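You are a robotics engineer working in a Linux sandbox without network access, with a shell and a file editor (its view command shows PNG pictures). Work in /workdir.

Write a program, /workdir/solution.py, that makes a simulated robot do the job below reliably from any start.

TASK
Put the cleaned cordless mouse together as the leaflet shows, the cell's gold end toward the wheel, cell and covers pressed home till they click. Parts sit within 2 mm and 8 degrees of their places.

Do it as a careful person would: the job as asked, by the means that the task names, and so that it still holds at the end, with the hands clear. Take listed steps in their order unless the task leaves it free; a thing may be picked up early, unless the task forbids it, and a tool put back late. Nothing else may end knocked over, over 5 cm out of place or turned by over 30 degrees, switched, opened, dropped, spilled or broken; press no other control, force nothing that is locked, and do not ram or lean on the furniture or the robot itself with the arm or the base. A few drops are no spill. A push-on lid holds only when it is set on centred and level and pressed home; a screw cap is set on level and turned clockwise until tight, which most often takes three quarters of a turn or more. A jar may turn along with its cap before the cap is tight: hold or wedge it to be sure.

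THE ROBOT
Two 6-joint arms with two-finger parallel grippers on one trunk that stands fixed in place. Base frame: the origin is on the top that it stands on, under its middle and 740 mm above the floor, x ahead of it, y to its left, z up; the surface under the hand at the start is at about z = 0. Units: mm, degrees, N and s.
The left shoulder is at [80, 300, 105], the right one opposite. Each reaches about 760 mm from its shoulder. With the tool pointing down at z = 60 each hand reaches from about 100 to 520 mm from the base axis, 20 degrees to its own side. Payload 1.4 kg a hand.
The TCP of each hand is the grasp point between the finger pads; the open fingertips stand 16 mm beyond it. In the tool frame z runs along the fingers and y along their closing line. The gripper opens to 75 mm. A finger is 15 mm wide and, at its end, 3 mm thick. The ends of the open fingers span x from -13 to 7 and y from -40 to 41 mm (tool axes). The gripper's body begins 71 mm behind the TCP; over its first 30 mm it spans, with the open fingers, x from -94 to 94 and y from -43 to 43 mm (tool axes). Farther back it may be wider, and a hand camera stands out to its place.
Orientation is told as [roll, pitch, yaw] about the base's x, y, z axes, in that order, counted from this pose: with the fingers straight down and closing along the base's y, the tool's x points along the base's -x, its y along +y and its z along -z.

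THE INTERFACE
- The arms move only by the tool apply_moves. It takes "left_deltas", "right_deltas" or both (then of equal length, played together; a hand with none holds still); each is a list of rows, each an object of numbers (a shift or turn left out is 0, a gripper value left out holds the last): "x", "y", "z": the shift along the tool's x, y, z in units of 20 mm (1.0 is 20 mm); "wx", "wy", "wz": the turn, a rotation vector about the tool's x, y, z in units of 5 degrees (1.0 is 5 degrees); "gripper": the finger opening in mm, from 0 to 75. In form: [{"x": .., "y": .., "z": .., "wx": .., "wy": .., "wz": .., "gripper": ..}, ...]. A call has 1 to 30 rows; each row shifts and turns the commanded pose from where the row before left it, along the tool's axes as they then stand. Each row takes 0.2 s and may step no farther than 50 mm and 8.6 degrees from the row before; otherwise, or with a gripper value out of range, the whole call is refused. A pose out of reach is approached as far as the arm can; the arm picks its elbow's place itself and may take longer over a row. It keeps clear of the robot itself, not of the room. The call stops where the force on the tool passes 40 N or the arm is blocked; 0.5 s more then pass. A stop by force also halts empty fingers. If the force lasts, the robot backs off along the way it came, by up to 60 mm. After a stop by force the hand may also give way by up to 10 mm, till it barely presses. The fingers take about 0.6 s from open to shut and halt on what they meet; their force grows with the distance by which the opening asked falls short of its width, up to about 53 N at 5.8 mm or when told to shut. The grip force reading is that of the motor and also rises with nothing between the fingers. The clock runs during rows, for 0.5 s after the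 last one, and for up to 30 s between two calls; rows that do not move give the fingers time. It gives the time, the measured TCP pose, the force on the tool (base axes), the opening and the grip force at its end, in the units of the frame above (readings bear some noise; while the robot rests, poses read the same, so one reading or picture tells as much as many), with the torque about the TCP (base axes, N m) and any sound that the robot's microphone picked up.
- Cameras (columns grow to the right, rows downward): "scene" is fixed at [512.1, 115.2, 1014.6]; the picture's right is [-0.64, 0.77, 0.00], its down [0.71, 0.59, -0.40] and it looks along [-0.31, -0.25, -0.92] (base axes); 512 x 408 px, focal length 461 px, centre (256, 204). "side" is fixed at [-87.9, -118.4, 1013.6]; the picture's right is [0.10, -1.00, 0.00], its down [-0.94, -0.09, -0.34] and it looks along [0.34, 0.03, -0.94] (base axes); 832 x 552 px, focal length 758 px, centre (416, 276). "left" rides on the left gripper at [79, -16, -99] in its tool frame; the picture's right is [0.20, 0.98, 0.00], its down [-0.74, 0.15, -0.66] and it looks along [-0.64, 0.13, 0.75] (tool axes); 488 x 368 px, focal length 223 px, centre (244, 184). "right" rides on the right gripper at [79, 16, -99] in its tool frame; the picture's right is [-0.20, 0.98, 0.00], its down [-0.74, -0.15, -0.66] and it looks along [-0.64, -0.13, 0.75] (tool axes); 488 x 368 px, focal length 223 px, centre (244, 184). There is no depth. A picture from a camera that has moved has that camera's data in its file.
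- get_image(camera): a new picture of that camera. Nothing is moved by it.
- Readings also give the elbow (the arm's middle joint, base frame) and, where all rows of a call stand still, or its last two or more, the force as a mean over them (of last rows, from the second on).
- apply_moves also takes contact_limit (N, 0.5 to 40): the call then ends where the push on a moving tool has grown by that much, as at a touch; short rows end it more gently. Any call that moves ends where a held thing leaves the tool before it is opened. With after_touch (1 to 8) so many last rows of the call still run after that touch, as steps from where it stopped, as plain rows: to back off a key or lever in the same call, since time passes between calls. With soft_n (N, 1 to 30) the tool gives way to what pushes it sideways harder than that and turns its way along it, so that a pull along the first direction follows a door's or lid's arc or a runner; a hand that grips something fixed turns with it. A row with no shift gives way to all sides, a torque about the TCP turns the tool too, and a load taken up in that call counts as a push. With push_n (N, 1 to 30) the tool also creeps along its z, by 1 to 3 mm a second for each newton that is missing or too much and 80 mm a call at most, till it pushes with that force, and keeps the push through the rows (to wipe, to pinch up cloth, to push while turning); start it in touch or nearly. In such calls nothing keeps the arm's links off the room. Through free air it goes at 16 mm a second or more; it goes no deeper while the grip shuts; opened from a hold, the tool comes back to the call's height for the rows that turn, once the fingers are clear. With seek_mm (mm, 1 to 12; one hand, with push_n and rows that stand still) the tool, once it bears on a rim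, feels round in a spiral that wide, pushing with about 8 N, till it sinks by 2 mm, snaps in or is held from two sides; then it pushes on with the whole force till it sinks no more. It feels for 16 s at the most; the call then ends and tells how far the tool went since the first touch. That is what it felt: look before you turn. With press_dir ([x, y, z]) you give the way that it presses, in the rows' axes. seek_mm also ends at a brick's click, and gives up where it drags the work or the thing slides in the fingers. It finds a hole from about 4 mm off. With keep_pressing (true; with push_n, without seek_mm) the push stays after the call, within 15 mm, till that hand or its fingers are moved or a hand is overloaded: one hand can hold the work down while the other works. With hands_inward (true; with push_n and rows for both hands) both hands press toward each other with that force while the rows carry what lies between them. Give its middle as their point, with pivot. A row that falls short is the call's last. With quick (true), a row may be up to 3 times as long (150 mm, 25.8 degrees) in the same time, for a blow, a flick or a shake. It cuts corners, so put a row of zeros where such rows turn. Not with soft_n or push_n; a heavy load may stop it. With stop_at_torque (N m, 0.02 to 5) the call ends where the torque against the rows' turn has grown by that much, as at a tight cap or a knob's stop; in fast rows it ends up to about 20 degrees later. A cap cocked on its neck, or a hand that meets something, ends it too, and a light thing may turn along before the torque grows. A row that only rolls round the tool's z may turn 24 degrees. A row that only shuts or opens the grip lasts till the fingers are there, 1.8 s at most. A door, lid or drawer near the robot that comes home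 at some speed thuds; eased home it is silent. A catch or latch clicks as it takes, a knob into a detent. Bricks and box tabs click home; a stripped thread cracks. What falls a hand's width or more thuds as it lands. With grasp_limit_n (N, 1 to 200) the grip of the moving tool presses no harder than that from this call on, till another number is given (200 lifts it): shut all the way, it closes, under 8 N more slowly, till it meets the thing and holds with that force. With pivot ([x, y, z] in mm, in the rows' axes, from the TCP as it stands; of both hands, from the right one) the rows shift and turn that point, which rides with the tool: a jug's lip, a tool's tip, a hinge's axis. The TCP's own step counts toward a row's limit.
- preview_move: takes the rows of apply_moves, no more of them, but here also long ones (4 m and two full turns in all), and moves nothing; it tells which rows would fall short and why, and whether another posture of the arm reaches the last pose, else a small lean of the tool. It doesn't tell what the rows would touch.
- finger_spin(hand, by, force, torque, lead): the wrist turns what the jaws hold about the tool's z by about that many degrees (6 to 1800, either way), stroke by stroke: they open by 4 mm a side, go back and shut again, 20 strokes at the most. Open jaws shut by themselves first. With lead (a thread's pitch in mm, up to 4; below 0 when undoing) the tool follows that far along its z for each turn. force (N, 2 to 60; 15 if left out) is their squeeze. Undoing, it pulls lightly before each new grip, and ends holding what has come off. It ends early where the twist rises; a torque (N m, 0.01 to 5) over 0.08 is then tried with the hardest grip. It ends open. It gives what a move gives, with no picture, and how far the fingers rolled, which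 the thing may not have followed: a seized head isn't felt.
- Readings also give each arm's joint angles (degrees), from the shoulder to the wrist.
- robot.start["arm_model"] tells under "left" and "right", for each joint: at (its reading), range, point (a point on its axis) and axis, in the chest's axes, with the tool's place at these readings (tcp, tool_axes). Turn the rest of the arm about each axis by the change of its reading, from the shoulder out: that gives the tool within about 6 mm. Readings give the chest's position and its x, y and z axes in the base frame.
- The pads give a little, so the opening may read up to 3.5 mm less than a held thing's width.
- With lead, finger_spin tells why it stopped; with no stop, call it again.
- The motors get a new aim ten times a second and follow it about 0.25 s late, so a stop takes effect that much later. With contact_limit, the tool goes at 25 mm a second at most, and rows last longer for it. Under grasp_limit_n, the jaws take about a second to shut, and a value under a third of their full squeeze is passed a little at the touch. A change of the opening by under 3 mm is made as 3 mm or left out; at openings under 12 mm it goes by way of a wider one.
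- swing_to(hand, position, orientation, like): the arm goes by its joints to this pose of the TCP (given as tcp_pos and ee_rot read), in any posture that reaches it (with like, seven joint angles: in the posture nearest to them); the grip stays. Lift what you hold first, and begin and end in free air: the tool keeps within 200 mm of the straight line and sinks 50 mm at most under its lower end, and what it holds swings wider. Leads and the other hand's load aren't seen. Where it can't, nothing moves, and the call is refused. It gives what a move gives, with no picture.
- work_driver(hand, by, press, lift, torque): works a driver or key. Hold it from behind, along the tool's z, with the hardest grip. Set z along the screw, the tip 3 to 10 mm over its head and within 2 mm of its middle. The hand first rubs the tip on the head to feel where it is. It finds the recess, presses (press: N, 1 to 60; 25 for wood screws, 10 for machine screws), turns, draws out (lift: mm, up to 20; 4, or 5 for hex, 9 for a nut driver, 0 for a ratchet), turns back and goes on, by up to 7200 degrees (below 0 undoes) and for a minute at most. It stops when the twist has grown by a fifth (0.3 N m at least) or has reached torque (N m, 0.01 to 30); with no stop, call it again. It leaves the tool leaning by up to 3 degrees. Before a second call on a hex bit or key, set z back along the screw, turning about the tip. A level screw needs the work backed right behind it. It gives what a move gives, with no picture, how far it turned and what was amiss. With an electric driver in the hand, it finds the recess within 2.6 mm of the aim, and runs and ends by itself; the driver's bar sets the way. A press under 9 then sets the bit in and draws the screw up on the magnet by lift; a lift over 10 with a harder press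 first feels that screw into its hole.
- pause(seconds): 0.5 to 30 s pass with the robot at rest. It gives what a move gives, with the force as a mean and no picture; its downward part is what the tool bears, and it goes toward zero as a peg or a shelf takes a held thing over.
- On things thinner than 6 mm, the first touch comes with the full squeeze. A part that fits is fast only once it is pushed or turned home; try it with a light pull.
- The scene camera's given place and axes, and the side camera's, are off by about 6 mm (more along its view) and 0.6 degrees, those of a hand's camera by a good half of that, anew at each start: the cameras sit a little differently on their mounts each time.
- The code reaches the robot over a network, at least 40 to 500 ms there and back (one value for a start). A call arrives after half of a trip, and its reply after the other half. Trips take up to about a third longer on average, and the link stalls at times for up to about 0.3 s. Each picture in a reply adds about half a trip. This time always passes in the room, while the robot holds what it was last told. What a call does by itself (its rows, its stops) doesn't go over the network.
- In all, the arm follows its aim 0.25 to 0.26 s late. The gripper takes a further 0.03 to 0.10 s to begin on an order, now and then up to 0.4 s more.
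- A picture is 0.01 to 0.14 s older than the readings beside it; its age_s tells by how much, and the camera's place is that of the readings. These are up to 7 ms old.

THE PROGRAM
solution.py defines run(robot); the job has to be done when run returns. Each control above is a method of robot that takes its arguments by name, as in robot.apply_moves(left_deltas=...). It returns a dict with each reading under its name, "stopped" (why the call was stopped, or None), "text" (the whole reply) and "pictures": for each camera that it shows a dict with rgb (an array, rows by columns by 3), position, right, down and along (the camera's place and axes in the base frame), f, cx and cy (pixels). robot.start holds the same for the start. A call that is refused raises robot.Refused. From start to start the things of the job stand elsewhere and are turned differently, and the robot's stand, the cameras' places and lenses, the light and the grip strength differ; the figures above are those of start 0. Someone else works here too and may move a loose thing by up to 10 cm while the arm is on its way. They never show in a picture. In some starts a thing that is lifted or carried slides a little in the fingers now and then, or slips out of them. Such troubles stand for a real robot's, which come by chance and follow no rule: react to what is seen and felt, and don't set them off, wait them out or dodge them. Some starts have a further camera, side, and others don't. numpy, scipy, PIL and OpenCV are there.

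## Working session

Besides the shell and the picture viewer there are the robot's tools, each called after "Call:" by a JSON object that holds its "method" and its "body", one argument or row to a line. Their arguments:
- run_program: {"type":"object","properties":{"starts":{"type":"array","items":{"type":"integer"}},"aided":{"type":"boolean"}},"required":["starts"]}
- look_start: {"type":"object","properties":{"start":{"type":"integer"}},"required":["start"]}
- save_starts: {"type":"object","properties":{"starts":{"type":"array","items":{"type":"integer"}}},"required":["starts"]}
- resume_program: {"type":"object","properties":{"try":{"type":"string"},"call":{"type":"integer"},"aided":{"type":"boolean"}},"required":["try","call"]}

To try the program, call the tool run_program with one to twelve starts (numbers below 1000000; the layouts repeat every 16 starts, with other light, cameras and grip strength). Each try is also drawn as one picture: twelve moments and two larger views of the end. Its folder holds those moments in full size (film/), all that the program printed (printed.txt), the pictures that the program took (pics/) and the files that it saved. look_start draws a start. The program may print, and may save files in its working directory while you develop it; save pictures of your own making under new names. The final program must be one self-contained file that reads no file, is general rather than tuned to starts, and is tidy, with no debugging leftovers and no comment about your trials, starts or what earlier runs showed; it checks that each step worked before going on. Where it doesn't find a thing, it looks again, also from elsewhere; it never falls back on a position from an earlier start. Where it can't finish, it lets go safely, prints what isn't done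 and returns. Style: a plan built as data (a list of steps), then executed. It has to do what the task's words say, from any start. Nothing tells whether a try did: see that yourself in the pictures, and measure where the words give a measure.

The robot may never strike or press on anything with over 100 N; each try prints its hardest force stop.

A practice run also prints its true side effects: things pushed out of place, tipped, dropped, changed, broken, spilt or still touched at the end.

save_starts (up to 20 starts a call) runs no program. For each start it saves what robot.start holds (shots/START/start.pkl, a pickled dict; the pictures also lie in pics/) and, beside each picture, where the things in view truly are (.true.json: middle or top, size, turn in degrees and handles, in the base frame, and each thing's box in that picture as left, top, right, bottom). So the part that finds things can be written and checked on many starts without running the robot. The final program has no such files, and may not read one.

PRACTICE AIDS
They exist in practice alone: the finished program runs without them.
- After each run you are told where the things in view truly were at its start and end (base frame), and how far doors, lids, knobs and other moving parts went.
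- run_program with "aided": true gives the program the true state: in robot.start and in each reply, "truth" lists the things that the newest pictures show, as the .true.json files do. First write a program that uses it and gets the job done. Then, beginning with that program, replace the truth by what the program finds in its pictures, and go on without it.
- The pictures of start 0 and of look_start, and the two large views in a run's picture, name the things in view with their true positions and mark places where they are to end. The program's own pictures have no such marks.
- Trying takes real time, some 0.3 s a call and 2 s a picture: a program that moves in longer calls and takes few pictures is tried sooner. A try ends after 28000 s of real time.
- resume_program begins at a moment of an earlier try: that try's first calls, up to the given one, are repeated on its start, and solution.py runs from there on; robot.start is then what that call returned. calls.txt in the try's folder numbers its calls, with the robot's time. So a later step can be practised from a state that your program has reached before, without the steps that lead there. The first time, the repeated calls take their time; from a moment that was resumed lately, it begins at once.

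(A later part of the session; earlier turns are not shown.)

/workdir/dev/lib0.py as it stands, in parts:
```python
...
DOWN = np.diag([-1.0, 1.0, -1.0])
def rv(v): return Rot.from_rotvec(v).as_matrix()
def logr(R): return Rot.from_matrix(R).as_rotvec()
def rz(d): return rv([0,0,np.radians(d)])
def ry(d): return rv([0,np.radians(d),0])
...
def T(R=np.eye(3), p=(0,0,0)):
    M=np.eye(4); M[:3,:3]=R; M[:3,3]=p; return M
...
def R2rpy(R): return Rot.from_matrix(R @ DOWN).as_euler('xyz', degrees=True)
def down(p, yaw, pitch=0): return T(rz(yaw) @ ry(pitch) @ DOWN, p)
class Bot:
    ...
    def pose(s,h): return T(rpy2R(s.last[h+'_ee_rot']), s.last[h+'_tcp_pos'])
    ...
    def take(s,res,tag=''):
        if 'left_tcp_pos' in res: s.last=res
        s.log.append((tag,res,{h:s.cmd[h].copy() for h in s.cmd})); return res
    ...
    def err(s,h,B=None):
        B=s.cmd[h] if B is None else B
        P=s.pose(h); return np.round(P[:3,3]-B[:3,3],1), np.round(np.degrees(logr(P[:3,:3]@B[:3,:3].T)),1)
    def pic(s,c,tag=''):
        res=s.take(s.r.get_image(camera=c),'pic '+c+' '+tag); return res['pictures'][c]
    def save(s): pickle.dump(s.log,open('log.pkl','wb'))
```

View /workdir/runs/003_start4/film.png

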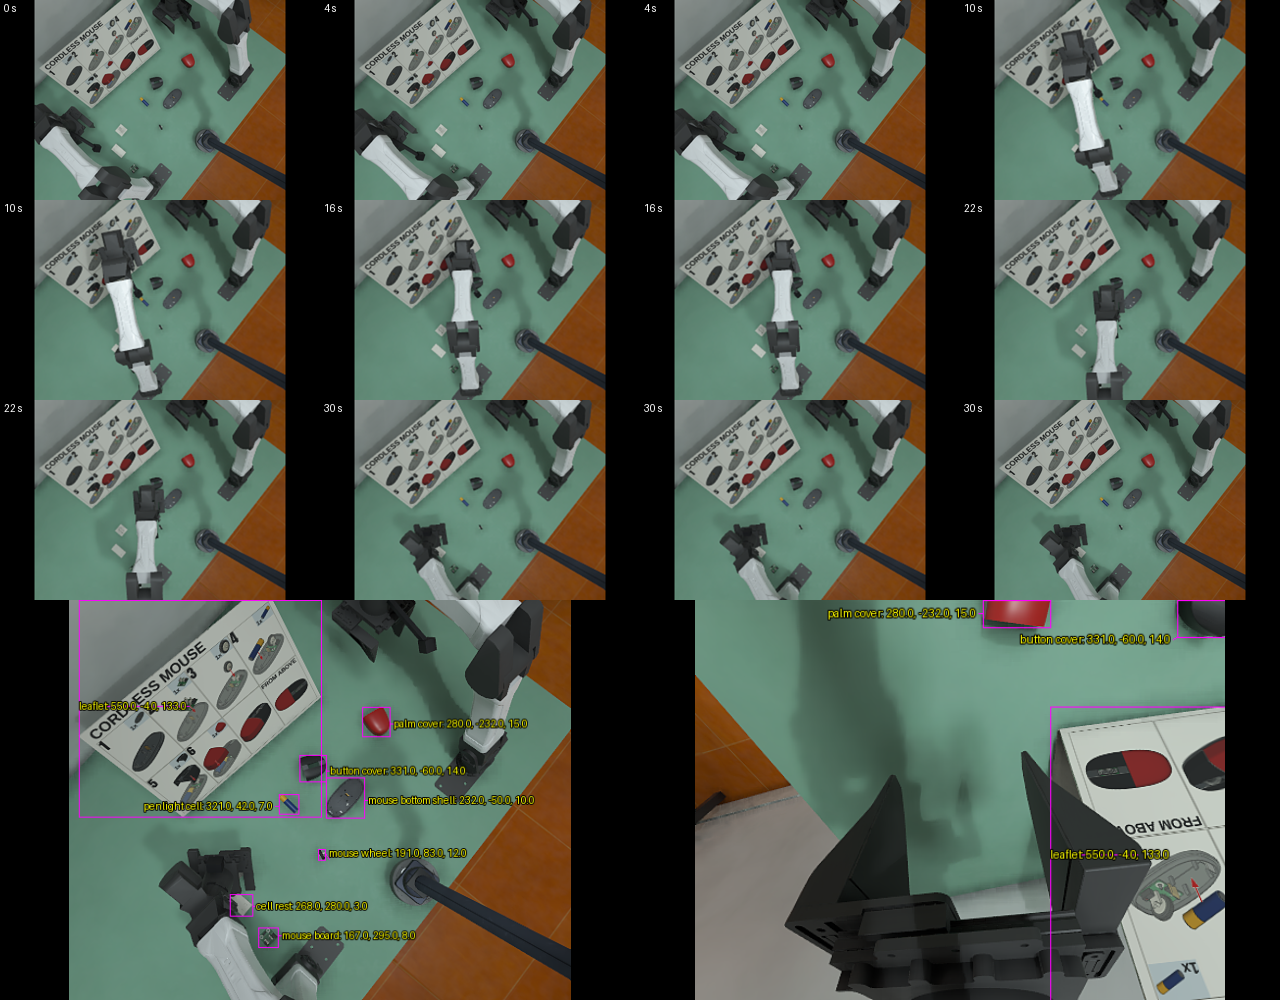

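```bash
cd /workdir/dev; cat >> lib0.py <<'EOF'
class Kin:
    """six-joint arm: yaw, three pitches, wrist side-swing, roll"""
    def __init__(s, m, chest):
        k=[0,1,3,4,5,6]
        s.q0=np.array(m['at'])[k]; s.lim=np.array(m['range'])[k]
        s.pt=np.array(m['point'])[k]+chest; s.ax=np.array(m['axis'])[k]
        s.ax/=np.linalg.norm(s.ax,axis=1)[:,None]
        s.M=T(Rot.from_matrix(np.array(m['tool_axes']).T).as_matrix(), np.array(m['tcp'])+chest)
    def chain(s,q):
        A=np.eye(4); pts=[];axs=[]
        for i in range(6):
            pts.append(A[:3,:3]@s.pt[i]+A[:3,3]); axs.append(A[:3,:3]@s.ax[i])
            R=rv(s.ax[i]*np.radians(q[i]-s.q0[i])); A=A@T(R,s.pt[i]-R@s.pt[i])
        return A@s.M,np.array(pts),np.array(axs)
    def fk(s,q): return s.chain(q)[0]
    def jac(s,q):
        P,pts,axs=s.chain(q)
        return P,np.vstack([np.cross(axs,P[:3,3]-pts).T,axs.T])
    def ik(s,B,q=None):
        if q is None:
            d=B[:3,3]-s.pt[0]; a=np.degrees(np.arctan2(d[1],d[0])); q=s.q0.copy(); q[0]=a*s.ax[0][2]
            yaw=np.degrees(np.arctan2(-B[0,1],B[1,1])); q[5]=((yaw-a+180)%360-180)*np.sign(s.ax[5][2])
        q=np.array(q,float)
        for _ in range(40):
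            P,J=s.jac(q); e=np.r_[B[:3,3]-P[:3,3],100*logr(B[:3,:3]@P[:3,:3].T)]
            if np.linalg.norm(e)<0.02: return q
            J[3:]*=100
            dq=np.degrees(np.linalg.solve(J.T@J+10*np.eye(6),J.T@e)); q+=dq*min(1,20/np.abs(dq).max())
        return None
    def margin(s,q): return -99 if q is None else min((q-s.lim[:,0]).min(),(s.lim[:,1]-q).min())
def q6(res,h): return np.array(res[h+'_joint angles'])[[0,1,3,4,5,6]]
EOF
cat > t1.py <<'EOF'
exec(open('lib0.py').read())
d=pickle.load(open('../shots/4/start.pkl','rb'))
K={h:Kin(d['arm_model'][h],np.array(d['chest position'])) for h in('left','right')}
log=pickle.load(open('../runs/003_start4/log.pkl','rb'))
for tag,r,c in log:
    if 'left_tcp_pos' in r:
        P=K['left'].fk(q6(r,'left')); print(np.round(P[:3,3]-r['left_tcp_pos'],1),np.round(R2rpy(P[:3,:3])-r['left_ee_rot'],1))
k=K['left']
print(np.linalg.norm(k.pt[2]-k.pt[1]),np.linalg.norm(k.pt[3]-k.pt[2]))
for yaw in (0,90,):
  print('yaw',yaw)
  for z in (10,40,80,120,150,180):
    print(z,[ (r, None if (q:=k.ik(down([60+r,300,z],yaw))) is None else int(k.margin(q))) for r in range(60,560,40)])
print(k.ik(down([200,300,10],0)),k.ik(down([140,300,10],0)))
EOF
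python3 t1.py
```

```text
[ 0.5  0.1 -0.1] [ 0.  -0.1 -0. ]
[ 0.2  0.1 -0.2] [ 0.  0. -0.]
[-0.  -0.3 -0.1] [-0.1 -0.1 -0. ]
[-0.2 -0.2 -0.1] [-0.1  0.   0. ]
[-0.1  0.  -0.5] [-0.   0.  -0.1]
[-0.2 -0.1 -0.1] [-0.  0. -0.]
[ 0.2  0.1 -0.1] [-0.  0.  0.]
[-0.1  0.3 -0.7] [-0.   0.1  0.1]
[ 0.1 -0.4  0.4] [-0.  -0.1 -0. ]
[0.2 0.  0.1] [-0.  -0.   0.1]
[-0.1  0.   0.2] [ 0. -0. -0.]
[-0.1 -0.5  0.5] [-0.1 -0.  -0.1]
[0.3 0.3 0.3] [ 0.  -0.1 -0. ]
[-0.1 -0.3 -0.3] [-0.  0. -0.]
264.0350355539961 252.18092711384818
yaw 0
10 [(60, 19), (100, 24), (140, 31), (180, 39), (220, 39), (260, 38), (300, 35), (340, 31), (380, 26), (420, 19), (460, 7), (500, None), (540, None)]
40 [(60, 18), (100, 25), (140, 29), (180, 31), (220, 32), (260, 31), (300, 29), (340, 25), (380, 20), (420, 13), (460, -3), (500, None), (540, None)]
80 [(60, 9), (100, 15), (140, 19), (180, 22), (220, 22), (260, 22), (300, 20), (340, 17), (380, 11), (420, 3), (460, None), (500, None), (540, None)]
120 [(60, 0), (100, 6), (140, 10), (180, 12), (220, 13), (260, 13), (300, 11), (340, 8), (380, 2), (420, -10), (460, None), (500, None), (540, None)]
150 [(60, -5), (100, 0), (140, 3), (180, 5), (220, 6), (260, 6), (300, 4), (340, 0), (380, -6), (420, None), (460, None), (500, None), (540, None)]
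180 [(60, -10), (100, -6), (140, -2), (180, 0), (220, 0), (260, 0), (300, -2), (340, -7), (380, -19), (420, None), (460, None), (500, None), (540, None)]
yaw 90
10 [(60, 16), (100, 19), (140, 25), (180, 31), (220, 39), (260, 37), (300, 36), (340, 35), (380, 31), (420, 26), (460, 19), (500, 8), (540, None)]
40 [(60, 11), (100, 19), (140, 25), (180, 29), (220, 31), (260, 32), (300, 31), (340, 29), (380, 25), (420, 20), (460, 13), (500, -1), (540, None)]
80 [(60, 3), (100, 10), (140, 15), (180, 19), (220, 22), (260, 22), (300, 22), (340, 20), (380, 17), (420, 12), (460, 3), (500, None), (540, None)]
120 [(60, -4), (100, 1), (140, 6), (180, 10), (220, 12), (260, 13), (300, 13), (340, 11), (380, 8), (420, 2), (460, -9), (500, None), (540, None)]
150 [(60, -9), (100, -4), (140, 0), (180, 3), (220, 5), (260, 6), (300, 6), (340, 4), (380, 0), (420, -5), (460, None), (500, None), (540, None)]
180 [(60, -15), (100, -10), (140, -6), (180, -2), (220, 0), (260, 0), (300, 0), (340, -2), (380, -7), (420, -18), (460, None), (500, None), (540, None)]
[-1.95768800e-03 -1.36971105e+01  1.43610848e+02  5.00888178e+01
  8.99953097e+01 -2.94274379e-04] [-6.44793449e-04 -3.06835892e+01  1.53347373e+02  5.73385920e+01
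  8.99953099e+01  1.01861819e-03]
```

```bash
cd /workdir/dev; cat >> lib0.py <<'EOF'
class Bot2(Bot):
    def __init__(s,robot):
        super().__init__(robot)
        s.K={h:Kin(robot.start['arm_model'][h],np.array(robot.start['chest position'])) for h in('left','right')}
    def ok(s,h,B,m=3): return s.K[h].margin(s.K[h].ik(B))>m
    def via(s,h,B,z=110,grip=None,**kw):
        """joint-space path"""
        k=s.K[h]; qa=k.ik(s.cmd[h],q6(s.last,h)); qb=k.ik(B)
        A=s.cmd[h]
        way=[qa]
        for P in (A,B):
            U=P.copy(); U[2,3]=max(U[2,3],z)
            q=k.ik(U,qa if P is A else qb)
            while k.margin(q)<2 and U[2,3]>P[2,3]: U[2,3]-=5; q=k.ik(U,qa if P is A else qb)
            way.append(q)
        way.append(qb); poses=[A]
        for a,b in zip(way,way[1:]):
            n=int(np.ceil(np.abs(b-a).max()/5-1e-3))
            poses+=[k.fk(a+(b-a)*(i+1)/n) for i in range(n)]
        poses[-1]=B
        rows=[r for a,b in zip(poses,poses[1:]) for r in s.rows(a,b,49,8.5)]+[{}]
        if grip is not None: rows[0]['gripper']=float(grip)
        for i in range(0,len(rows),30):
            s.cmd[h]=B
            res=s.take(s.r.apply_moves(**{h+'_deltas':rows[i:i+30]},**kw),'via '+h)
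            if res['stopped'] or 'out of reach' in res['text']:
                print('STOP',res['text']); s.cmd[h]=s.pose(h); break
        return res
    def view(s,h,p,yaw,pitch,dist):
        """tool pose whose camera looks at p from dist, p a little above the picture's middle"""
        R=rz(yaw)@ry(pitch)@DOWN
        c=np.array([79,-16 if h=='left' else 16,-99.]); d=np.array([-0.42,0.13 if h=='left' else -0.13,0.9]); d/=np.linalg.norm(d)
        return T(R,np.array(p)-R@(c+d*dist))
def thing(res,name):
    return [t for t in res['truth'] if t['name']==name][0]
EOF
cat > e2.py <<'EOF'
def run(robot):
    b=Bot2(robot)
    S=robot.start
    def snap(h,B,tag):
        if not b.ok(h,B): print('skip',tag); return
        r=b.via(h,B); b.pic(h,tag); print(tag,b.err(h),q6(r,h),r[h+'_force'])
    for y in (130,0,-110):
        for z,x,pt in ((230,440,-40),(120,420,-30)):
            snap('left',down([x+y*0.14,y,z],-15,pt),'leaflet')
    b.via('left',down([300,100,130],-30))
    for name,h in (('mouse board','left'),('mouse wheel','left'),('penlight cell','left'),('mouse bottom shell','left'),('mouse bottom shell','right'),('button cover','right'),('palm cover','right')):
        t=thing(S,name); p=np.array(t['centre'])
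        if name=='mouse bottom shell' and h=='right': b.via('left',down([280,330,130],0))
        az=np.degrees(np.arctan2(p[1]-(300 if h=='left' else -300),p[0]-60))
        for dy,pt in ((-100,0),(-50,0),(0,0),(50,0),(100,0),(0,25),(0,-25)):
            dist=130
            while True:
                B=b.view(h,p,az+dy,pt,dist)
                tip=min((B@[x,y,16,1])[2] for x in(-13,7) for y in(-41,41))
                if tip>38: break
                dist+=3
            snap(h,B,name)
    b.save()
EOF
cat lib0.py e2.py > ../solution.py
```

```text
(no output)
```

Call:
{"method": "run_program", "body": {
  "starts": [4]
}}

```text
start 4: the program crashed; ended at 19 s after 11 calls; force stops 0; side effects: none; picture: runs/004_start4/film.png
truly, at the start (base frame, mm): mouse bottom shell middle [232.0, -50.0, 10.0], turned 178.0 degrees; mouse board middle [167.0, 295.0, 8.0], turned 85.0 degrees; mouse wheel middle [191.0, 83.0, 12.0], turned 69.0 degrees; penlight cell middle [321.0, 42.0, 7.0], turned -95.0 degrees; button cover middle [332.0, -63.0, 14.0], turned 149.0 degrees; palm cover middle [280.0, -232.0, 15.0], turned -111.0 degrees; wheel holder middle [318.0, 205.0, 5.0], turned -90.0 degrees; cell rest middle [268.0, 280.0, 3.0], turned -90.0 degrees; leaflet middle [550.0, -4.0, 133.0], turned -98.0 degrees; scorched cell middle [279.0, 685.0, 13.0], turned -90.0 degrees; spare cell rest middle [278.0, 685.0, 3.0], turned -90.0 degrees
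truly, at the end (base frame, mm): mouse bottom shell middle [232.0, -50.0, 10.0], turned 178.0 degrees; mouse board middle [167.0, 295.0, 8.0], turned 85.0 degrees; mouse wheel middle [191.0, 83.0, 12.0], turned 69.0 degrees; penlight cell middle [321.0, 42.0, 7.0], turned -95.0 degrees; button cover middle [332.0, -63.0, 14.0], turned 149.0 degrees; palm cover middle [280.0, -232.0, 15.0], turned -111.0 degrees; wheel holder middle [318.0, 205.0, 5.0], turned -90.0 degrees; cell rest middle [268.0, 280.0, 3.0], turned -90.0 degrees; leaflet middle [550.0, -4.0, 133.0], turned -98.0 degrees
leaflet (array([ -0.7,   1.5, -15.7]), array([ 1.2,  3. , -0.9])) [24.4 13.7 73.6 56.3 95.4  6.6] [0.3, -0.2, -0.4]
leaflet (array([0.7, 4.7, 5.5]), array([0.7, 0.1, 0. ])) [24.8 13.5 91.5 45.8 95.4  8.4] [2.2, 0.2, 1.4]
leaflet (array([-0.6,  0.4,  4.5]), array([-0.8, -0.5, -0.7])) [ 42.1  27.3  51.1  63.8 106.4  21. ] [-3.6, 3.1, -3.7]
leaflet (array([-0.7,  4.7,  4.2]), array([ 0.8, -0.2, -0.4])) [ 42.2  27.   73.2  52.8 103.6  23.2] [0.5, -0.3, 0.9]
skip leaflet
leaflet (array([ 1.4, -0.1,  8.8]), array([-1.1, -0.1, -0.6])) [ 52.6  54.3  25.6  74.5 106.9  33.3] [-2.2, 3.9, -1.5]
Traceback (most recent call last):
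  File "solution.py", line 123, in run
    t=thing(S,name); p=np.array(t['centre'])
  File "solution.py", line 111, in thing
    return [t for t in res['truth'] if t['name']==name][0]
                       ~~~^^^^^^^^^
KeyError: 'truth'
```

Call:
{"method": "run_program", "body": {
  "starts": [4],
  "aided": true
}}

```text
start 4: the program ran to its end; ended at 232 s after 100 calls; force stops 0; side effects: none; picture: runs/005_start4/film.png
truly, at the start (base frame, mm): mouse bottom shell middle [232.0, -50.0, 10.0], turned 178.0 degrees; mouse board middle [167.0, 295.0, 8.0], turned 85.0 degrees; mouse wheel middle [191.0, 83.0, 12.0], turned 69.0 degrees; penlight cell middle [321.0, 42.0, 7.0], turned -95.0 degrees; button cover middle [332.0, -63.0, 14.0], turned 149.0 degrees; palm cover middle [280.0, -232.0, 15.0], turned -111.0 degrees; wheel holder middle [318.0, 205.0, 5.0], turned -90.0 degrees; cell rest middle [268.0, 280.0, 3.0], turned -90.0 degrees; leaflet middle [550.0, -4.0, 133.0], turned -98.0 degrees; scorched cell middle [279.0, 685.0, 13.0], turned -90.0 degrees; spare cell rest middle [278.0, 685.0, 3.0], turned -90.0 degrees
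truly, at the end (base frame, mm): mouse bottom shell middle [232.0, -50.0, 10.0], turned 178.0 degrees; mouse board middle [167.0, 295.0, 8.0], turned 85.0 degrees; mouse wheel middle [191.0, 83.0, 12.0], turned 69.0 degrees; penlight cell middle [321.0, 42.0, 7.0], turned -95.0 degrees; button cover middle [332.0, -63.0, 14.0], turned 149.0 degrees; palm cover middle [280.0, -232.0, 15.0], turned -111.0 degrees; cell rest middle [268.0, 280.0, 3.0], turned -90.0 degrees; wheel holder middle [318.0, 205.0, 5.0], turned -90.0 degrees; leaflet middle [550.0, -4.0, 133.0], turned -98.0 degrees; scorched cell middle [279.0, 685.0, 13.0], turned -90.0 degrees; spare cell rest middle [278.0, 685.0, 3.0], turned -90.0 degrees
ll
mouse bottom shell (array([ 0.9,  2.4, -0.3]), array([-0.2,  1.9,  2.1])) [ 63.7  12.8 107.1  35.7  89.3   2.5] [0.4, -0.6, 1.1]
mouse bottom shell (array([-0.8,  0.2,  6.9]), array([0.8, 0.2, 0.5])) [ 44.6   8.3 110.3  61.   89.2  88.6] [0.6, -0.1, 1.5]
mouse bottom shell (array([0.1, 0.3, 7. ]), array([ 0.9,  0.1, -0.7])) [48.5 16.9 99.6 62.9 89.4 43.7] [0.4, 0.7, 1.2]
mouse bottom shell (array([0.2, 1. , 8.6]), array([ 0.9, -0. , -0.9])) [56.  19.8 95.2 64.2 89.5  1.4] [0.2, 0.2, 1.2]
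mouse bottom shell (array([-0.7, -1. ,  5.9]), array([ 0.3,  0.4, -1. ])) [ 63.   15.9 101.2  62.9  89.6 -41.5] [0.8, 1.4, 0.8]
mouse bottom shell (array([-0.3, -1.3,  5.7]), array([ 0.6,  0.2, -0.8])) [ 65.8   6.1 112.9  60.5  89.6 -88.9] [0.0, -1.0, 0.7]
skip mouse bottom shell
mouse bottom shell (array([-0.1, -0.3,  7.1]), array([-0.3, -0.5,  1. ])) [ 56.7  -6.4 125.8  35.6  90.5   0. ] [-0.6, -0.3, 0.1]
button cover (array([-3.4,  2.5,  8.8]), array([ 0.8, -0.3,  1.2])) [32.4 19.6 95.3 64.4 89.5 90.1] [0.4, -0.3, 1.1]
button cover (array([0.3, 0.5, 9.8]), array([ 0.7, -0.1, -0.9])) [35.  29.6 80.7 69.2 89.5 44.8] [0.4, -0.6, 1.7]
button cover (array([-0.1, -0.3,  9.3]), array([ 1. , -0.4, -0.9])) [41.4 32.6 75.9 70.6 89.5  1.2] [-0.4, 0.3, 0.6]
button cover (array([-2. , -3.2, -4. ]), array([-0.8,  1.3, -0.9])) [ 47.5  29.7  83.8  68.   89.6 -42.7] [1.9, 1.3, 1.0]
button cover (array([-0.1, -1. ,  3.5]), array([ 0.1,  0.4, -0.7])) [ 49.9  18.9  97.4  64.   89.6 -90.5] [1.2, 0.2, 0.9]
skip button cover
button cover (array([-2.9,  1.2,  6.9]), array([-0.2, -0.3,  1.2])) [ 4.230e+01  6.700e+00  1.127e+02  3.540e+01  9.040e+01 -1.000e-01] [-0.5, 0.4, 0.7]
palm cover (array([0.5, 2.3, 6.1]), array([ 0.2, -0.3,  1.2])) [  3.1  -6.8 125.8  60.7  89.8  84.6] [-0.4, 0.8, 1.3]
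palm cover (array([1.9, 0.3, 5.1]), array([ 0.3, -0.2, -0.7])) [  8.1   2.6 117.   60.1  89.7  41.6] [0.5, 0.1, 0.8]
palm cover (array([ 1.5, -0.2,  7.1]), array([ 0.4, -0.3, -0.8])) [ 17.5   5.4 113.5  60.7  89.7   1.1] [0.6, 0.1, 1.1]
palm cover (array([-0.3, -0.9,  7. ]), array([ 0.4, -0.2, -0.3])) [ 26.9   0.8 118.3  60.5  89.7 -40. ] [0.2, -0.4, 1.8]
palm cover (array([ 0.6, -0.2,  3.4]), array([ 0.4, -0. , -0.5])) [ 31.5  -8.6 128.   60.4  89.7 -85.1] [0.3, -0.2, 1.3]
palm cover (array([-0. ,  2.5,  1.2]), array([ 1.1, -0.9,  1.1])) [18.5 30.8 88.8 84.2 89.3 -0.1] [-3.7, -0.8, 0.2]
palm cover (array([-0.3,  1.6,  4.3]), array([ 0., -0.,  0.])) [ 18.8 -22.6 138.1  39.5  90.7   1.5] [0.3, 0.2, 1.4]
```

```bash
cd /workdir/dev; cat > mont.py <<'EOF'
import sys,pickle,cv2,numpy as np
def pics(run,tag=''):
    log=pickle.load(open(run+'/log.pkl','rb'))
    return [(t,r['pictures'][t.split()[1]]) for t,r,c in log if t.startswith('pic') and tag in t]
def montage(ims,cols,out):
    h=max(i.shape[0] for i in ims); w=max(i.shape[1] for i in ims)
    rows=-(-len(ims)//cols); M=np.zeros((rows*h,cols*w,3),np.uint8)
    for k,i in enumerate(ims):
        M[k//cols*h:k//cols*h+i.shape[0],k%cols*w:k%cols*w+i.shape[1]]=i
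    cv2.imwrite(out,M[...,::-1])
if __name__=='__main__':
    P=pics(sys.argv[1],sys.argv[2]); sc=float(sys.argv[3]); cols=int(sys.argv[4]); crop=eval(sys.argv[5]) if len(sys.argv)>5 else None
    g=float(sys.argv[6]) if len(sys.argv)>6 else 1
    ims=[]
    for t,p in P:
        im=p['rgb']
        if crop: im=im[crop[1]:crop[3],crop[0]:crop[2]]
        im=(255*(im/255)**g).astype(np.uint8)
        ims.append(cv2.resize(im,None,fx=sc,fy=sc,interpolation=cv2.INTER_CUBIC))
    montage(ims,cols,'/workdir/w/a.png')
EOF
python3 mont.py ../runs/005_start4 leaflet 1.4 3; cp ../w/a.png ../w/b.png; python3 mont.py ../runs/005_start4 shell 1 4
```

```text
(no output)
```

View /workdir/w/b.png

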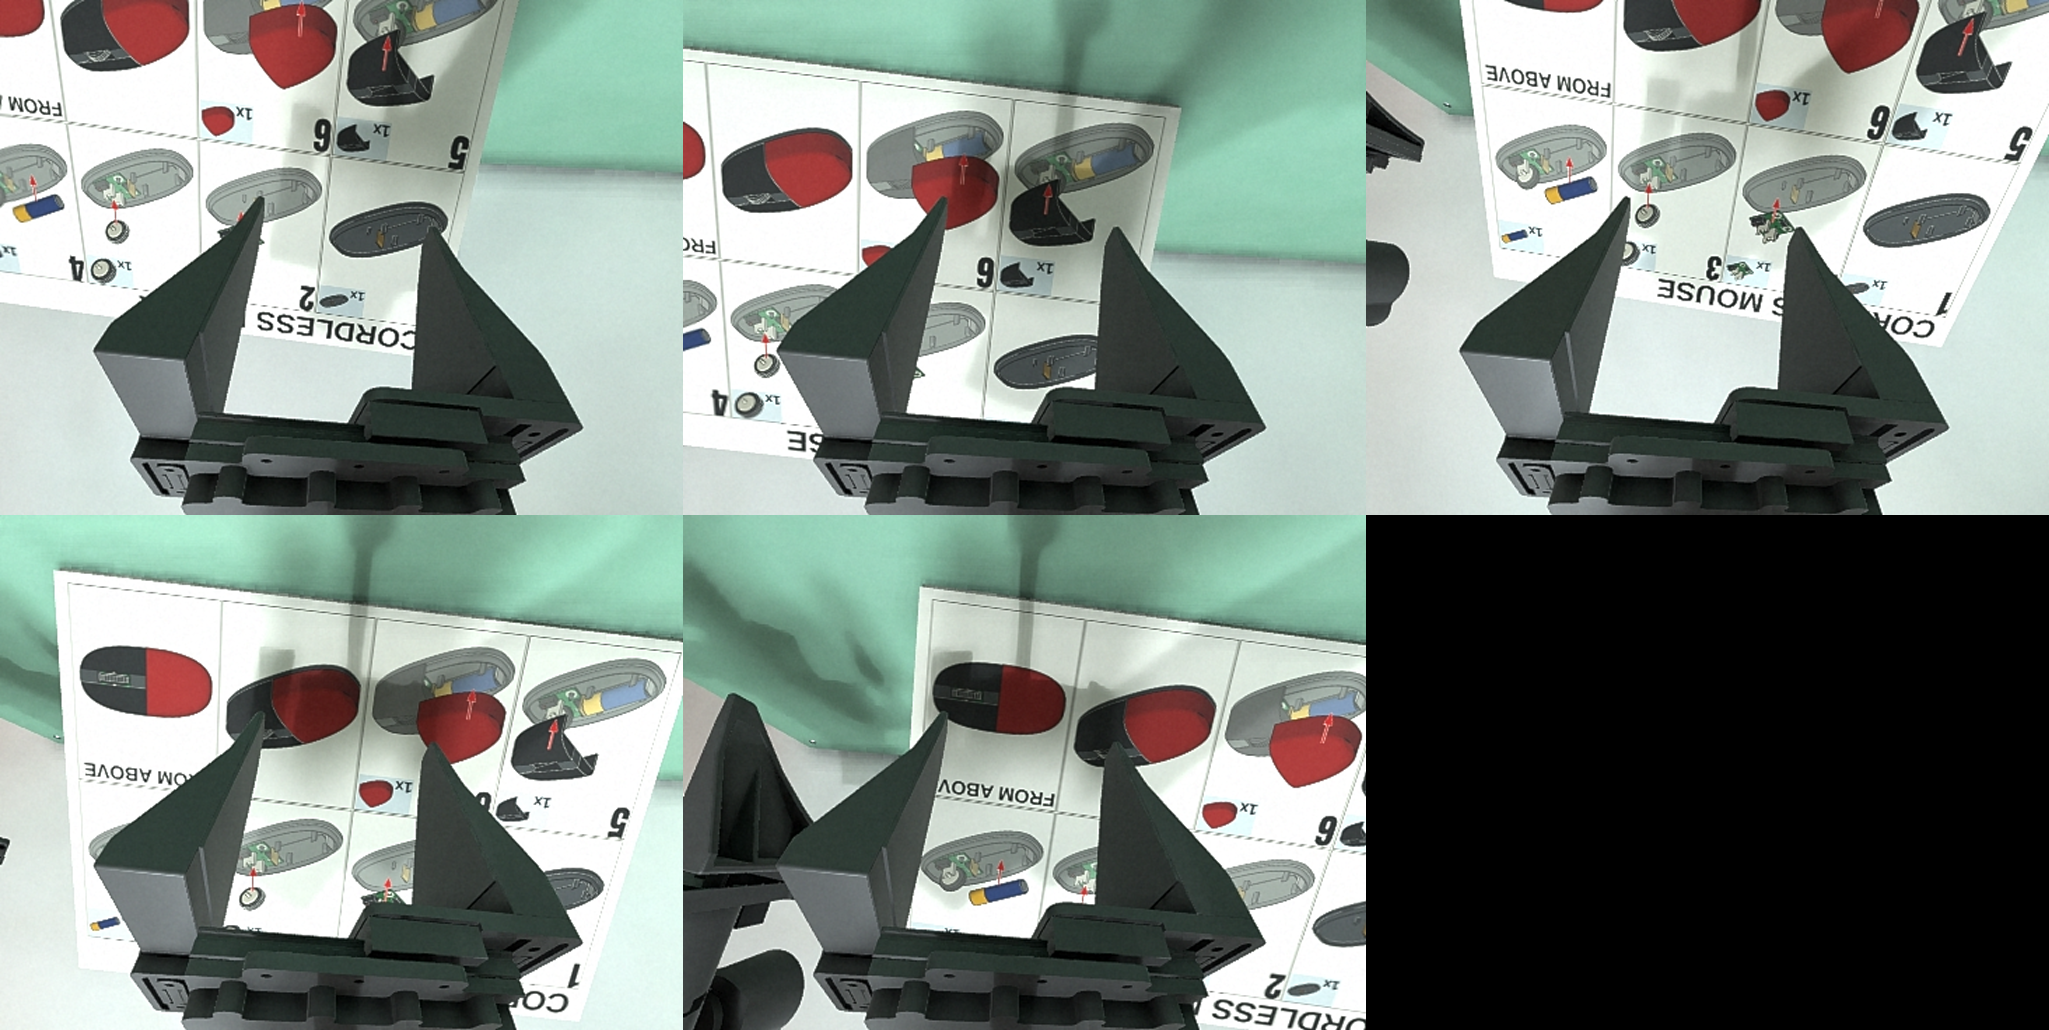

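View /workdir/w/a.png

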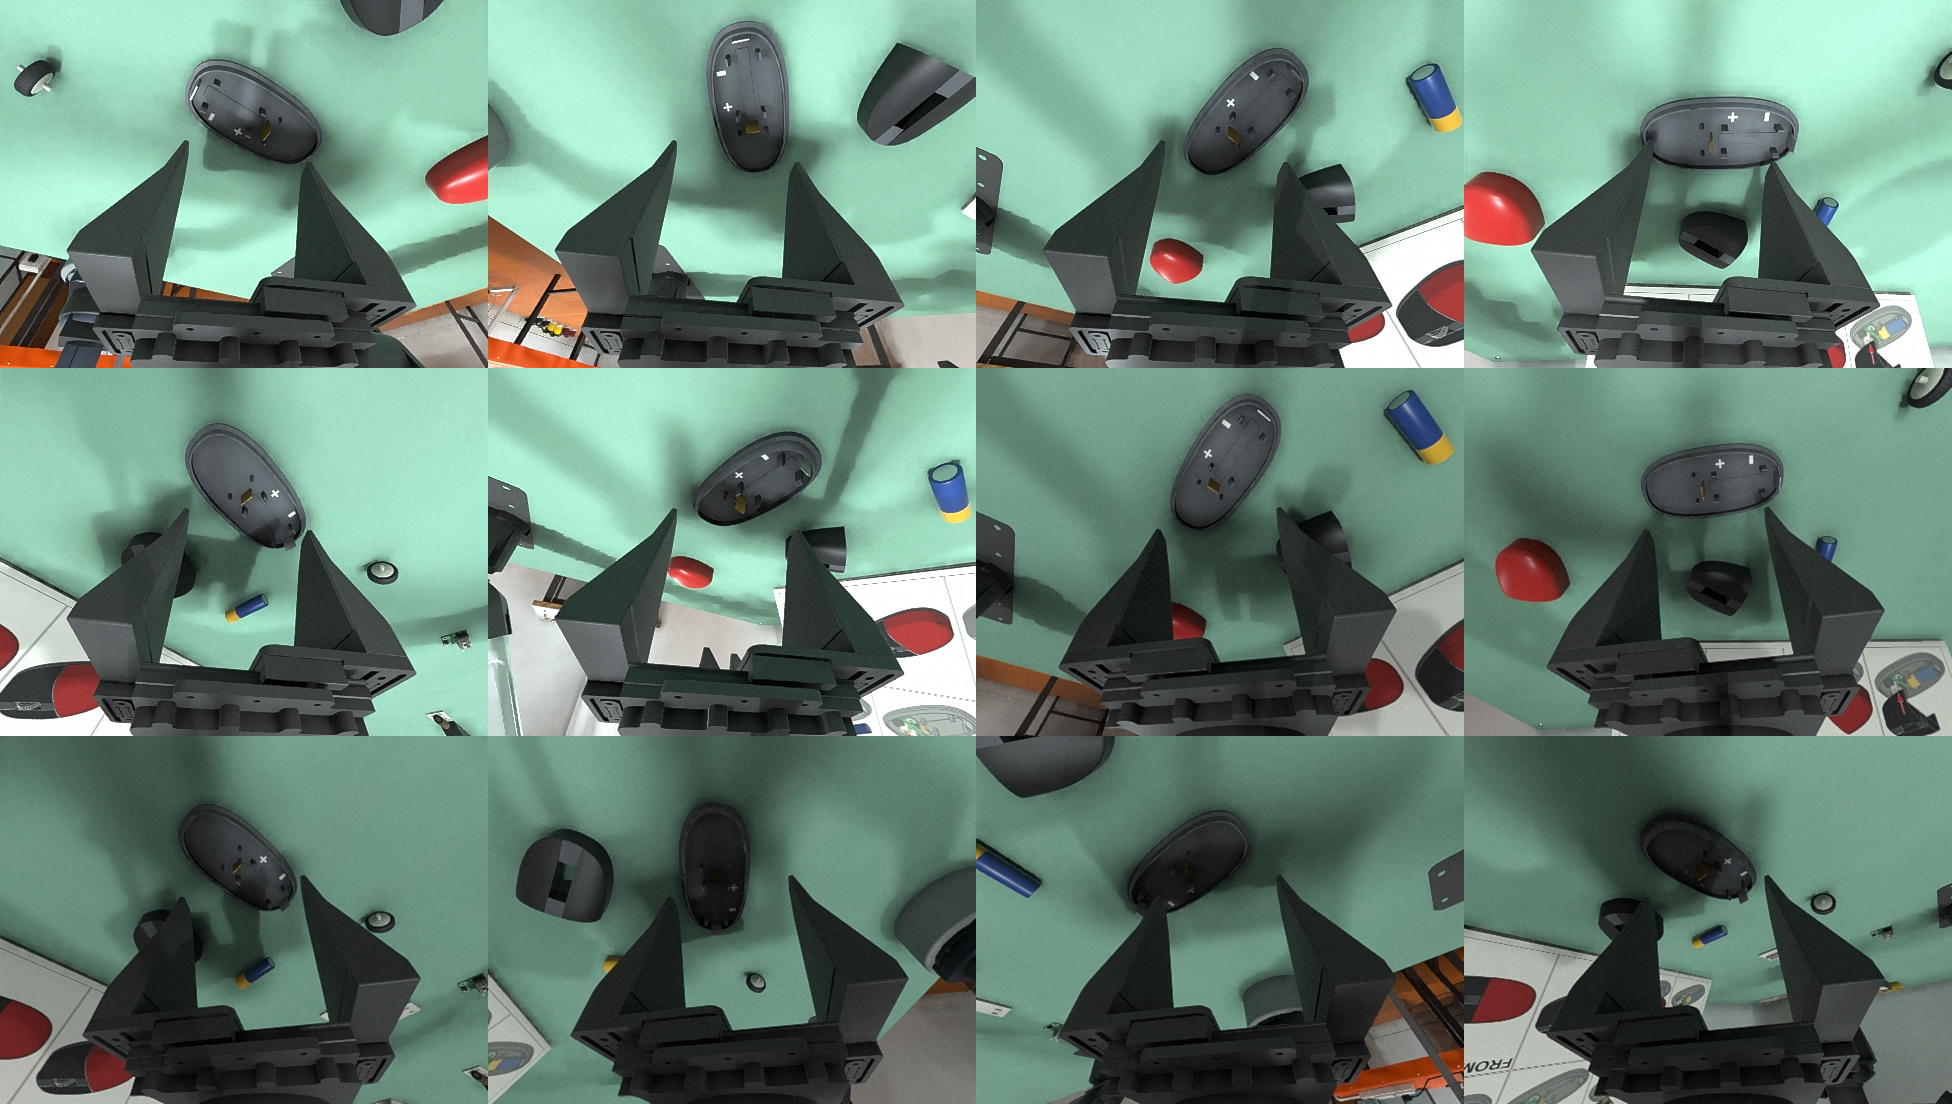

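```bash
cd /workdir/dev; python3 mont.py ../runs/005_start4 "left mouse bottom" 3.4 3 "(160,10,350,190)" 0.6; cp ../w/a.png ../w/b.png; python3 mont.py ../runs/005_start4 "board" 5 3 "(190,50,310,170)" 0.7; cp ../w/a.png ../w/c.png;  python3 mont.py ../runs/005_start4 "wheel" 4 4 "(190,50,310,170)" 0.7
```

```text
(no output)
```

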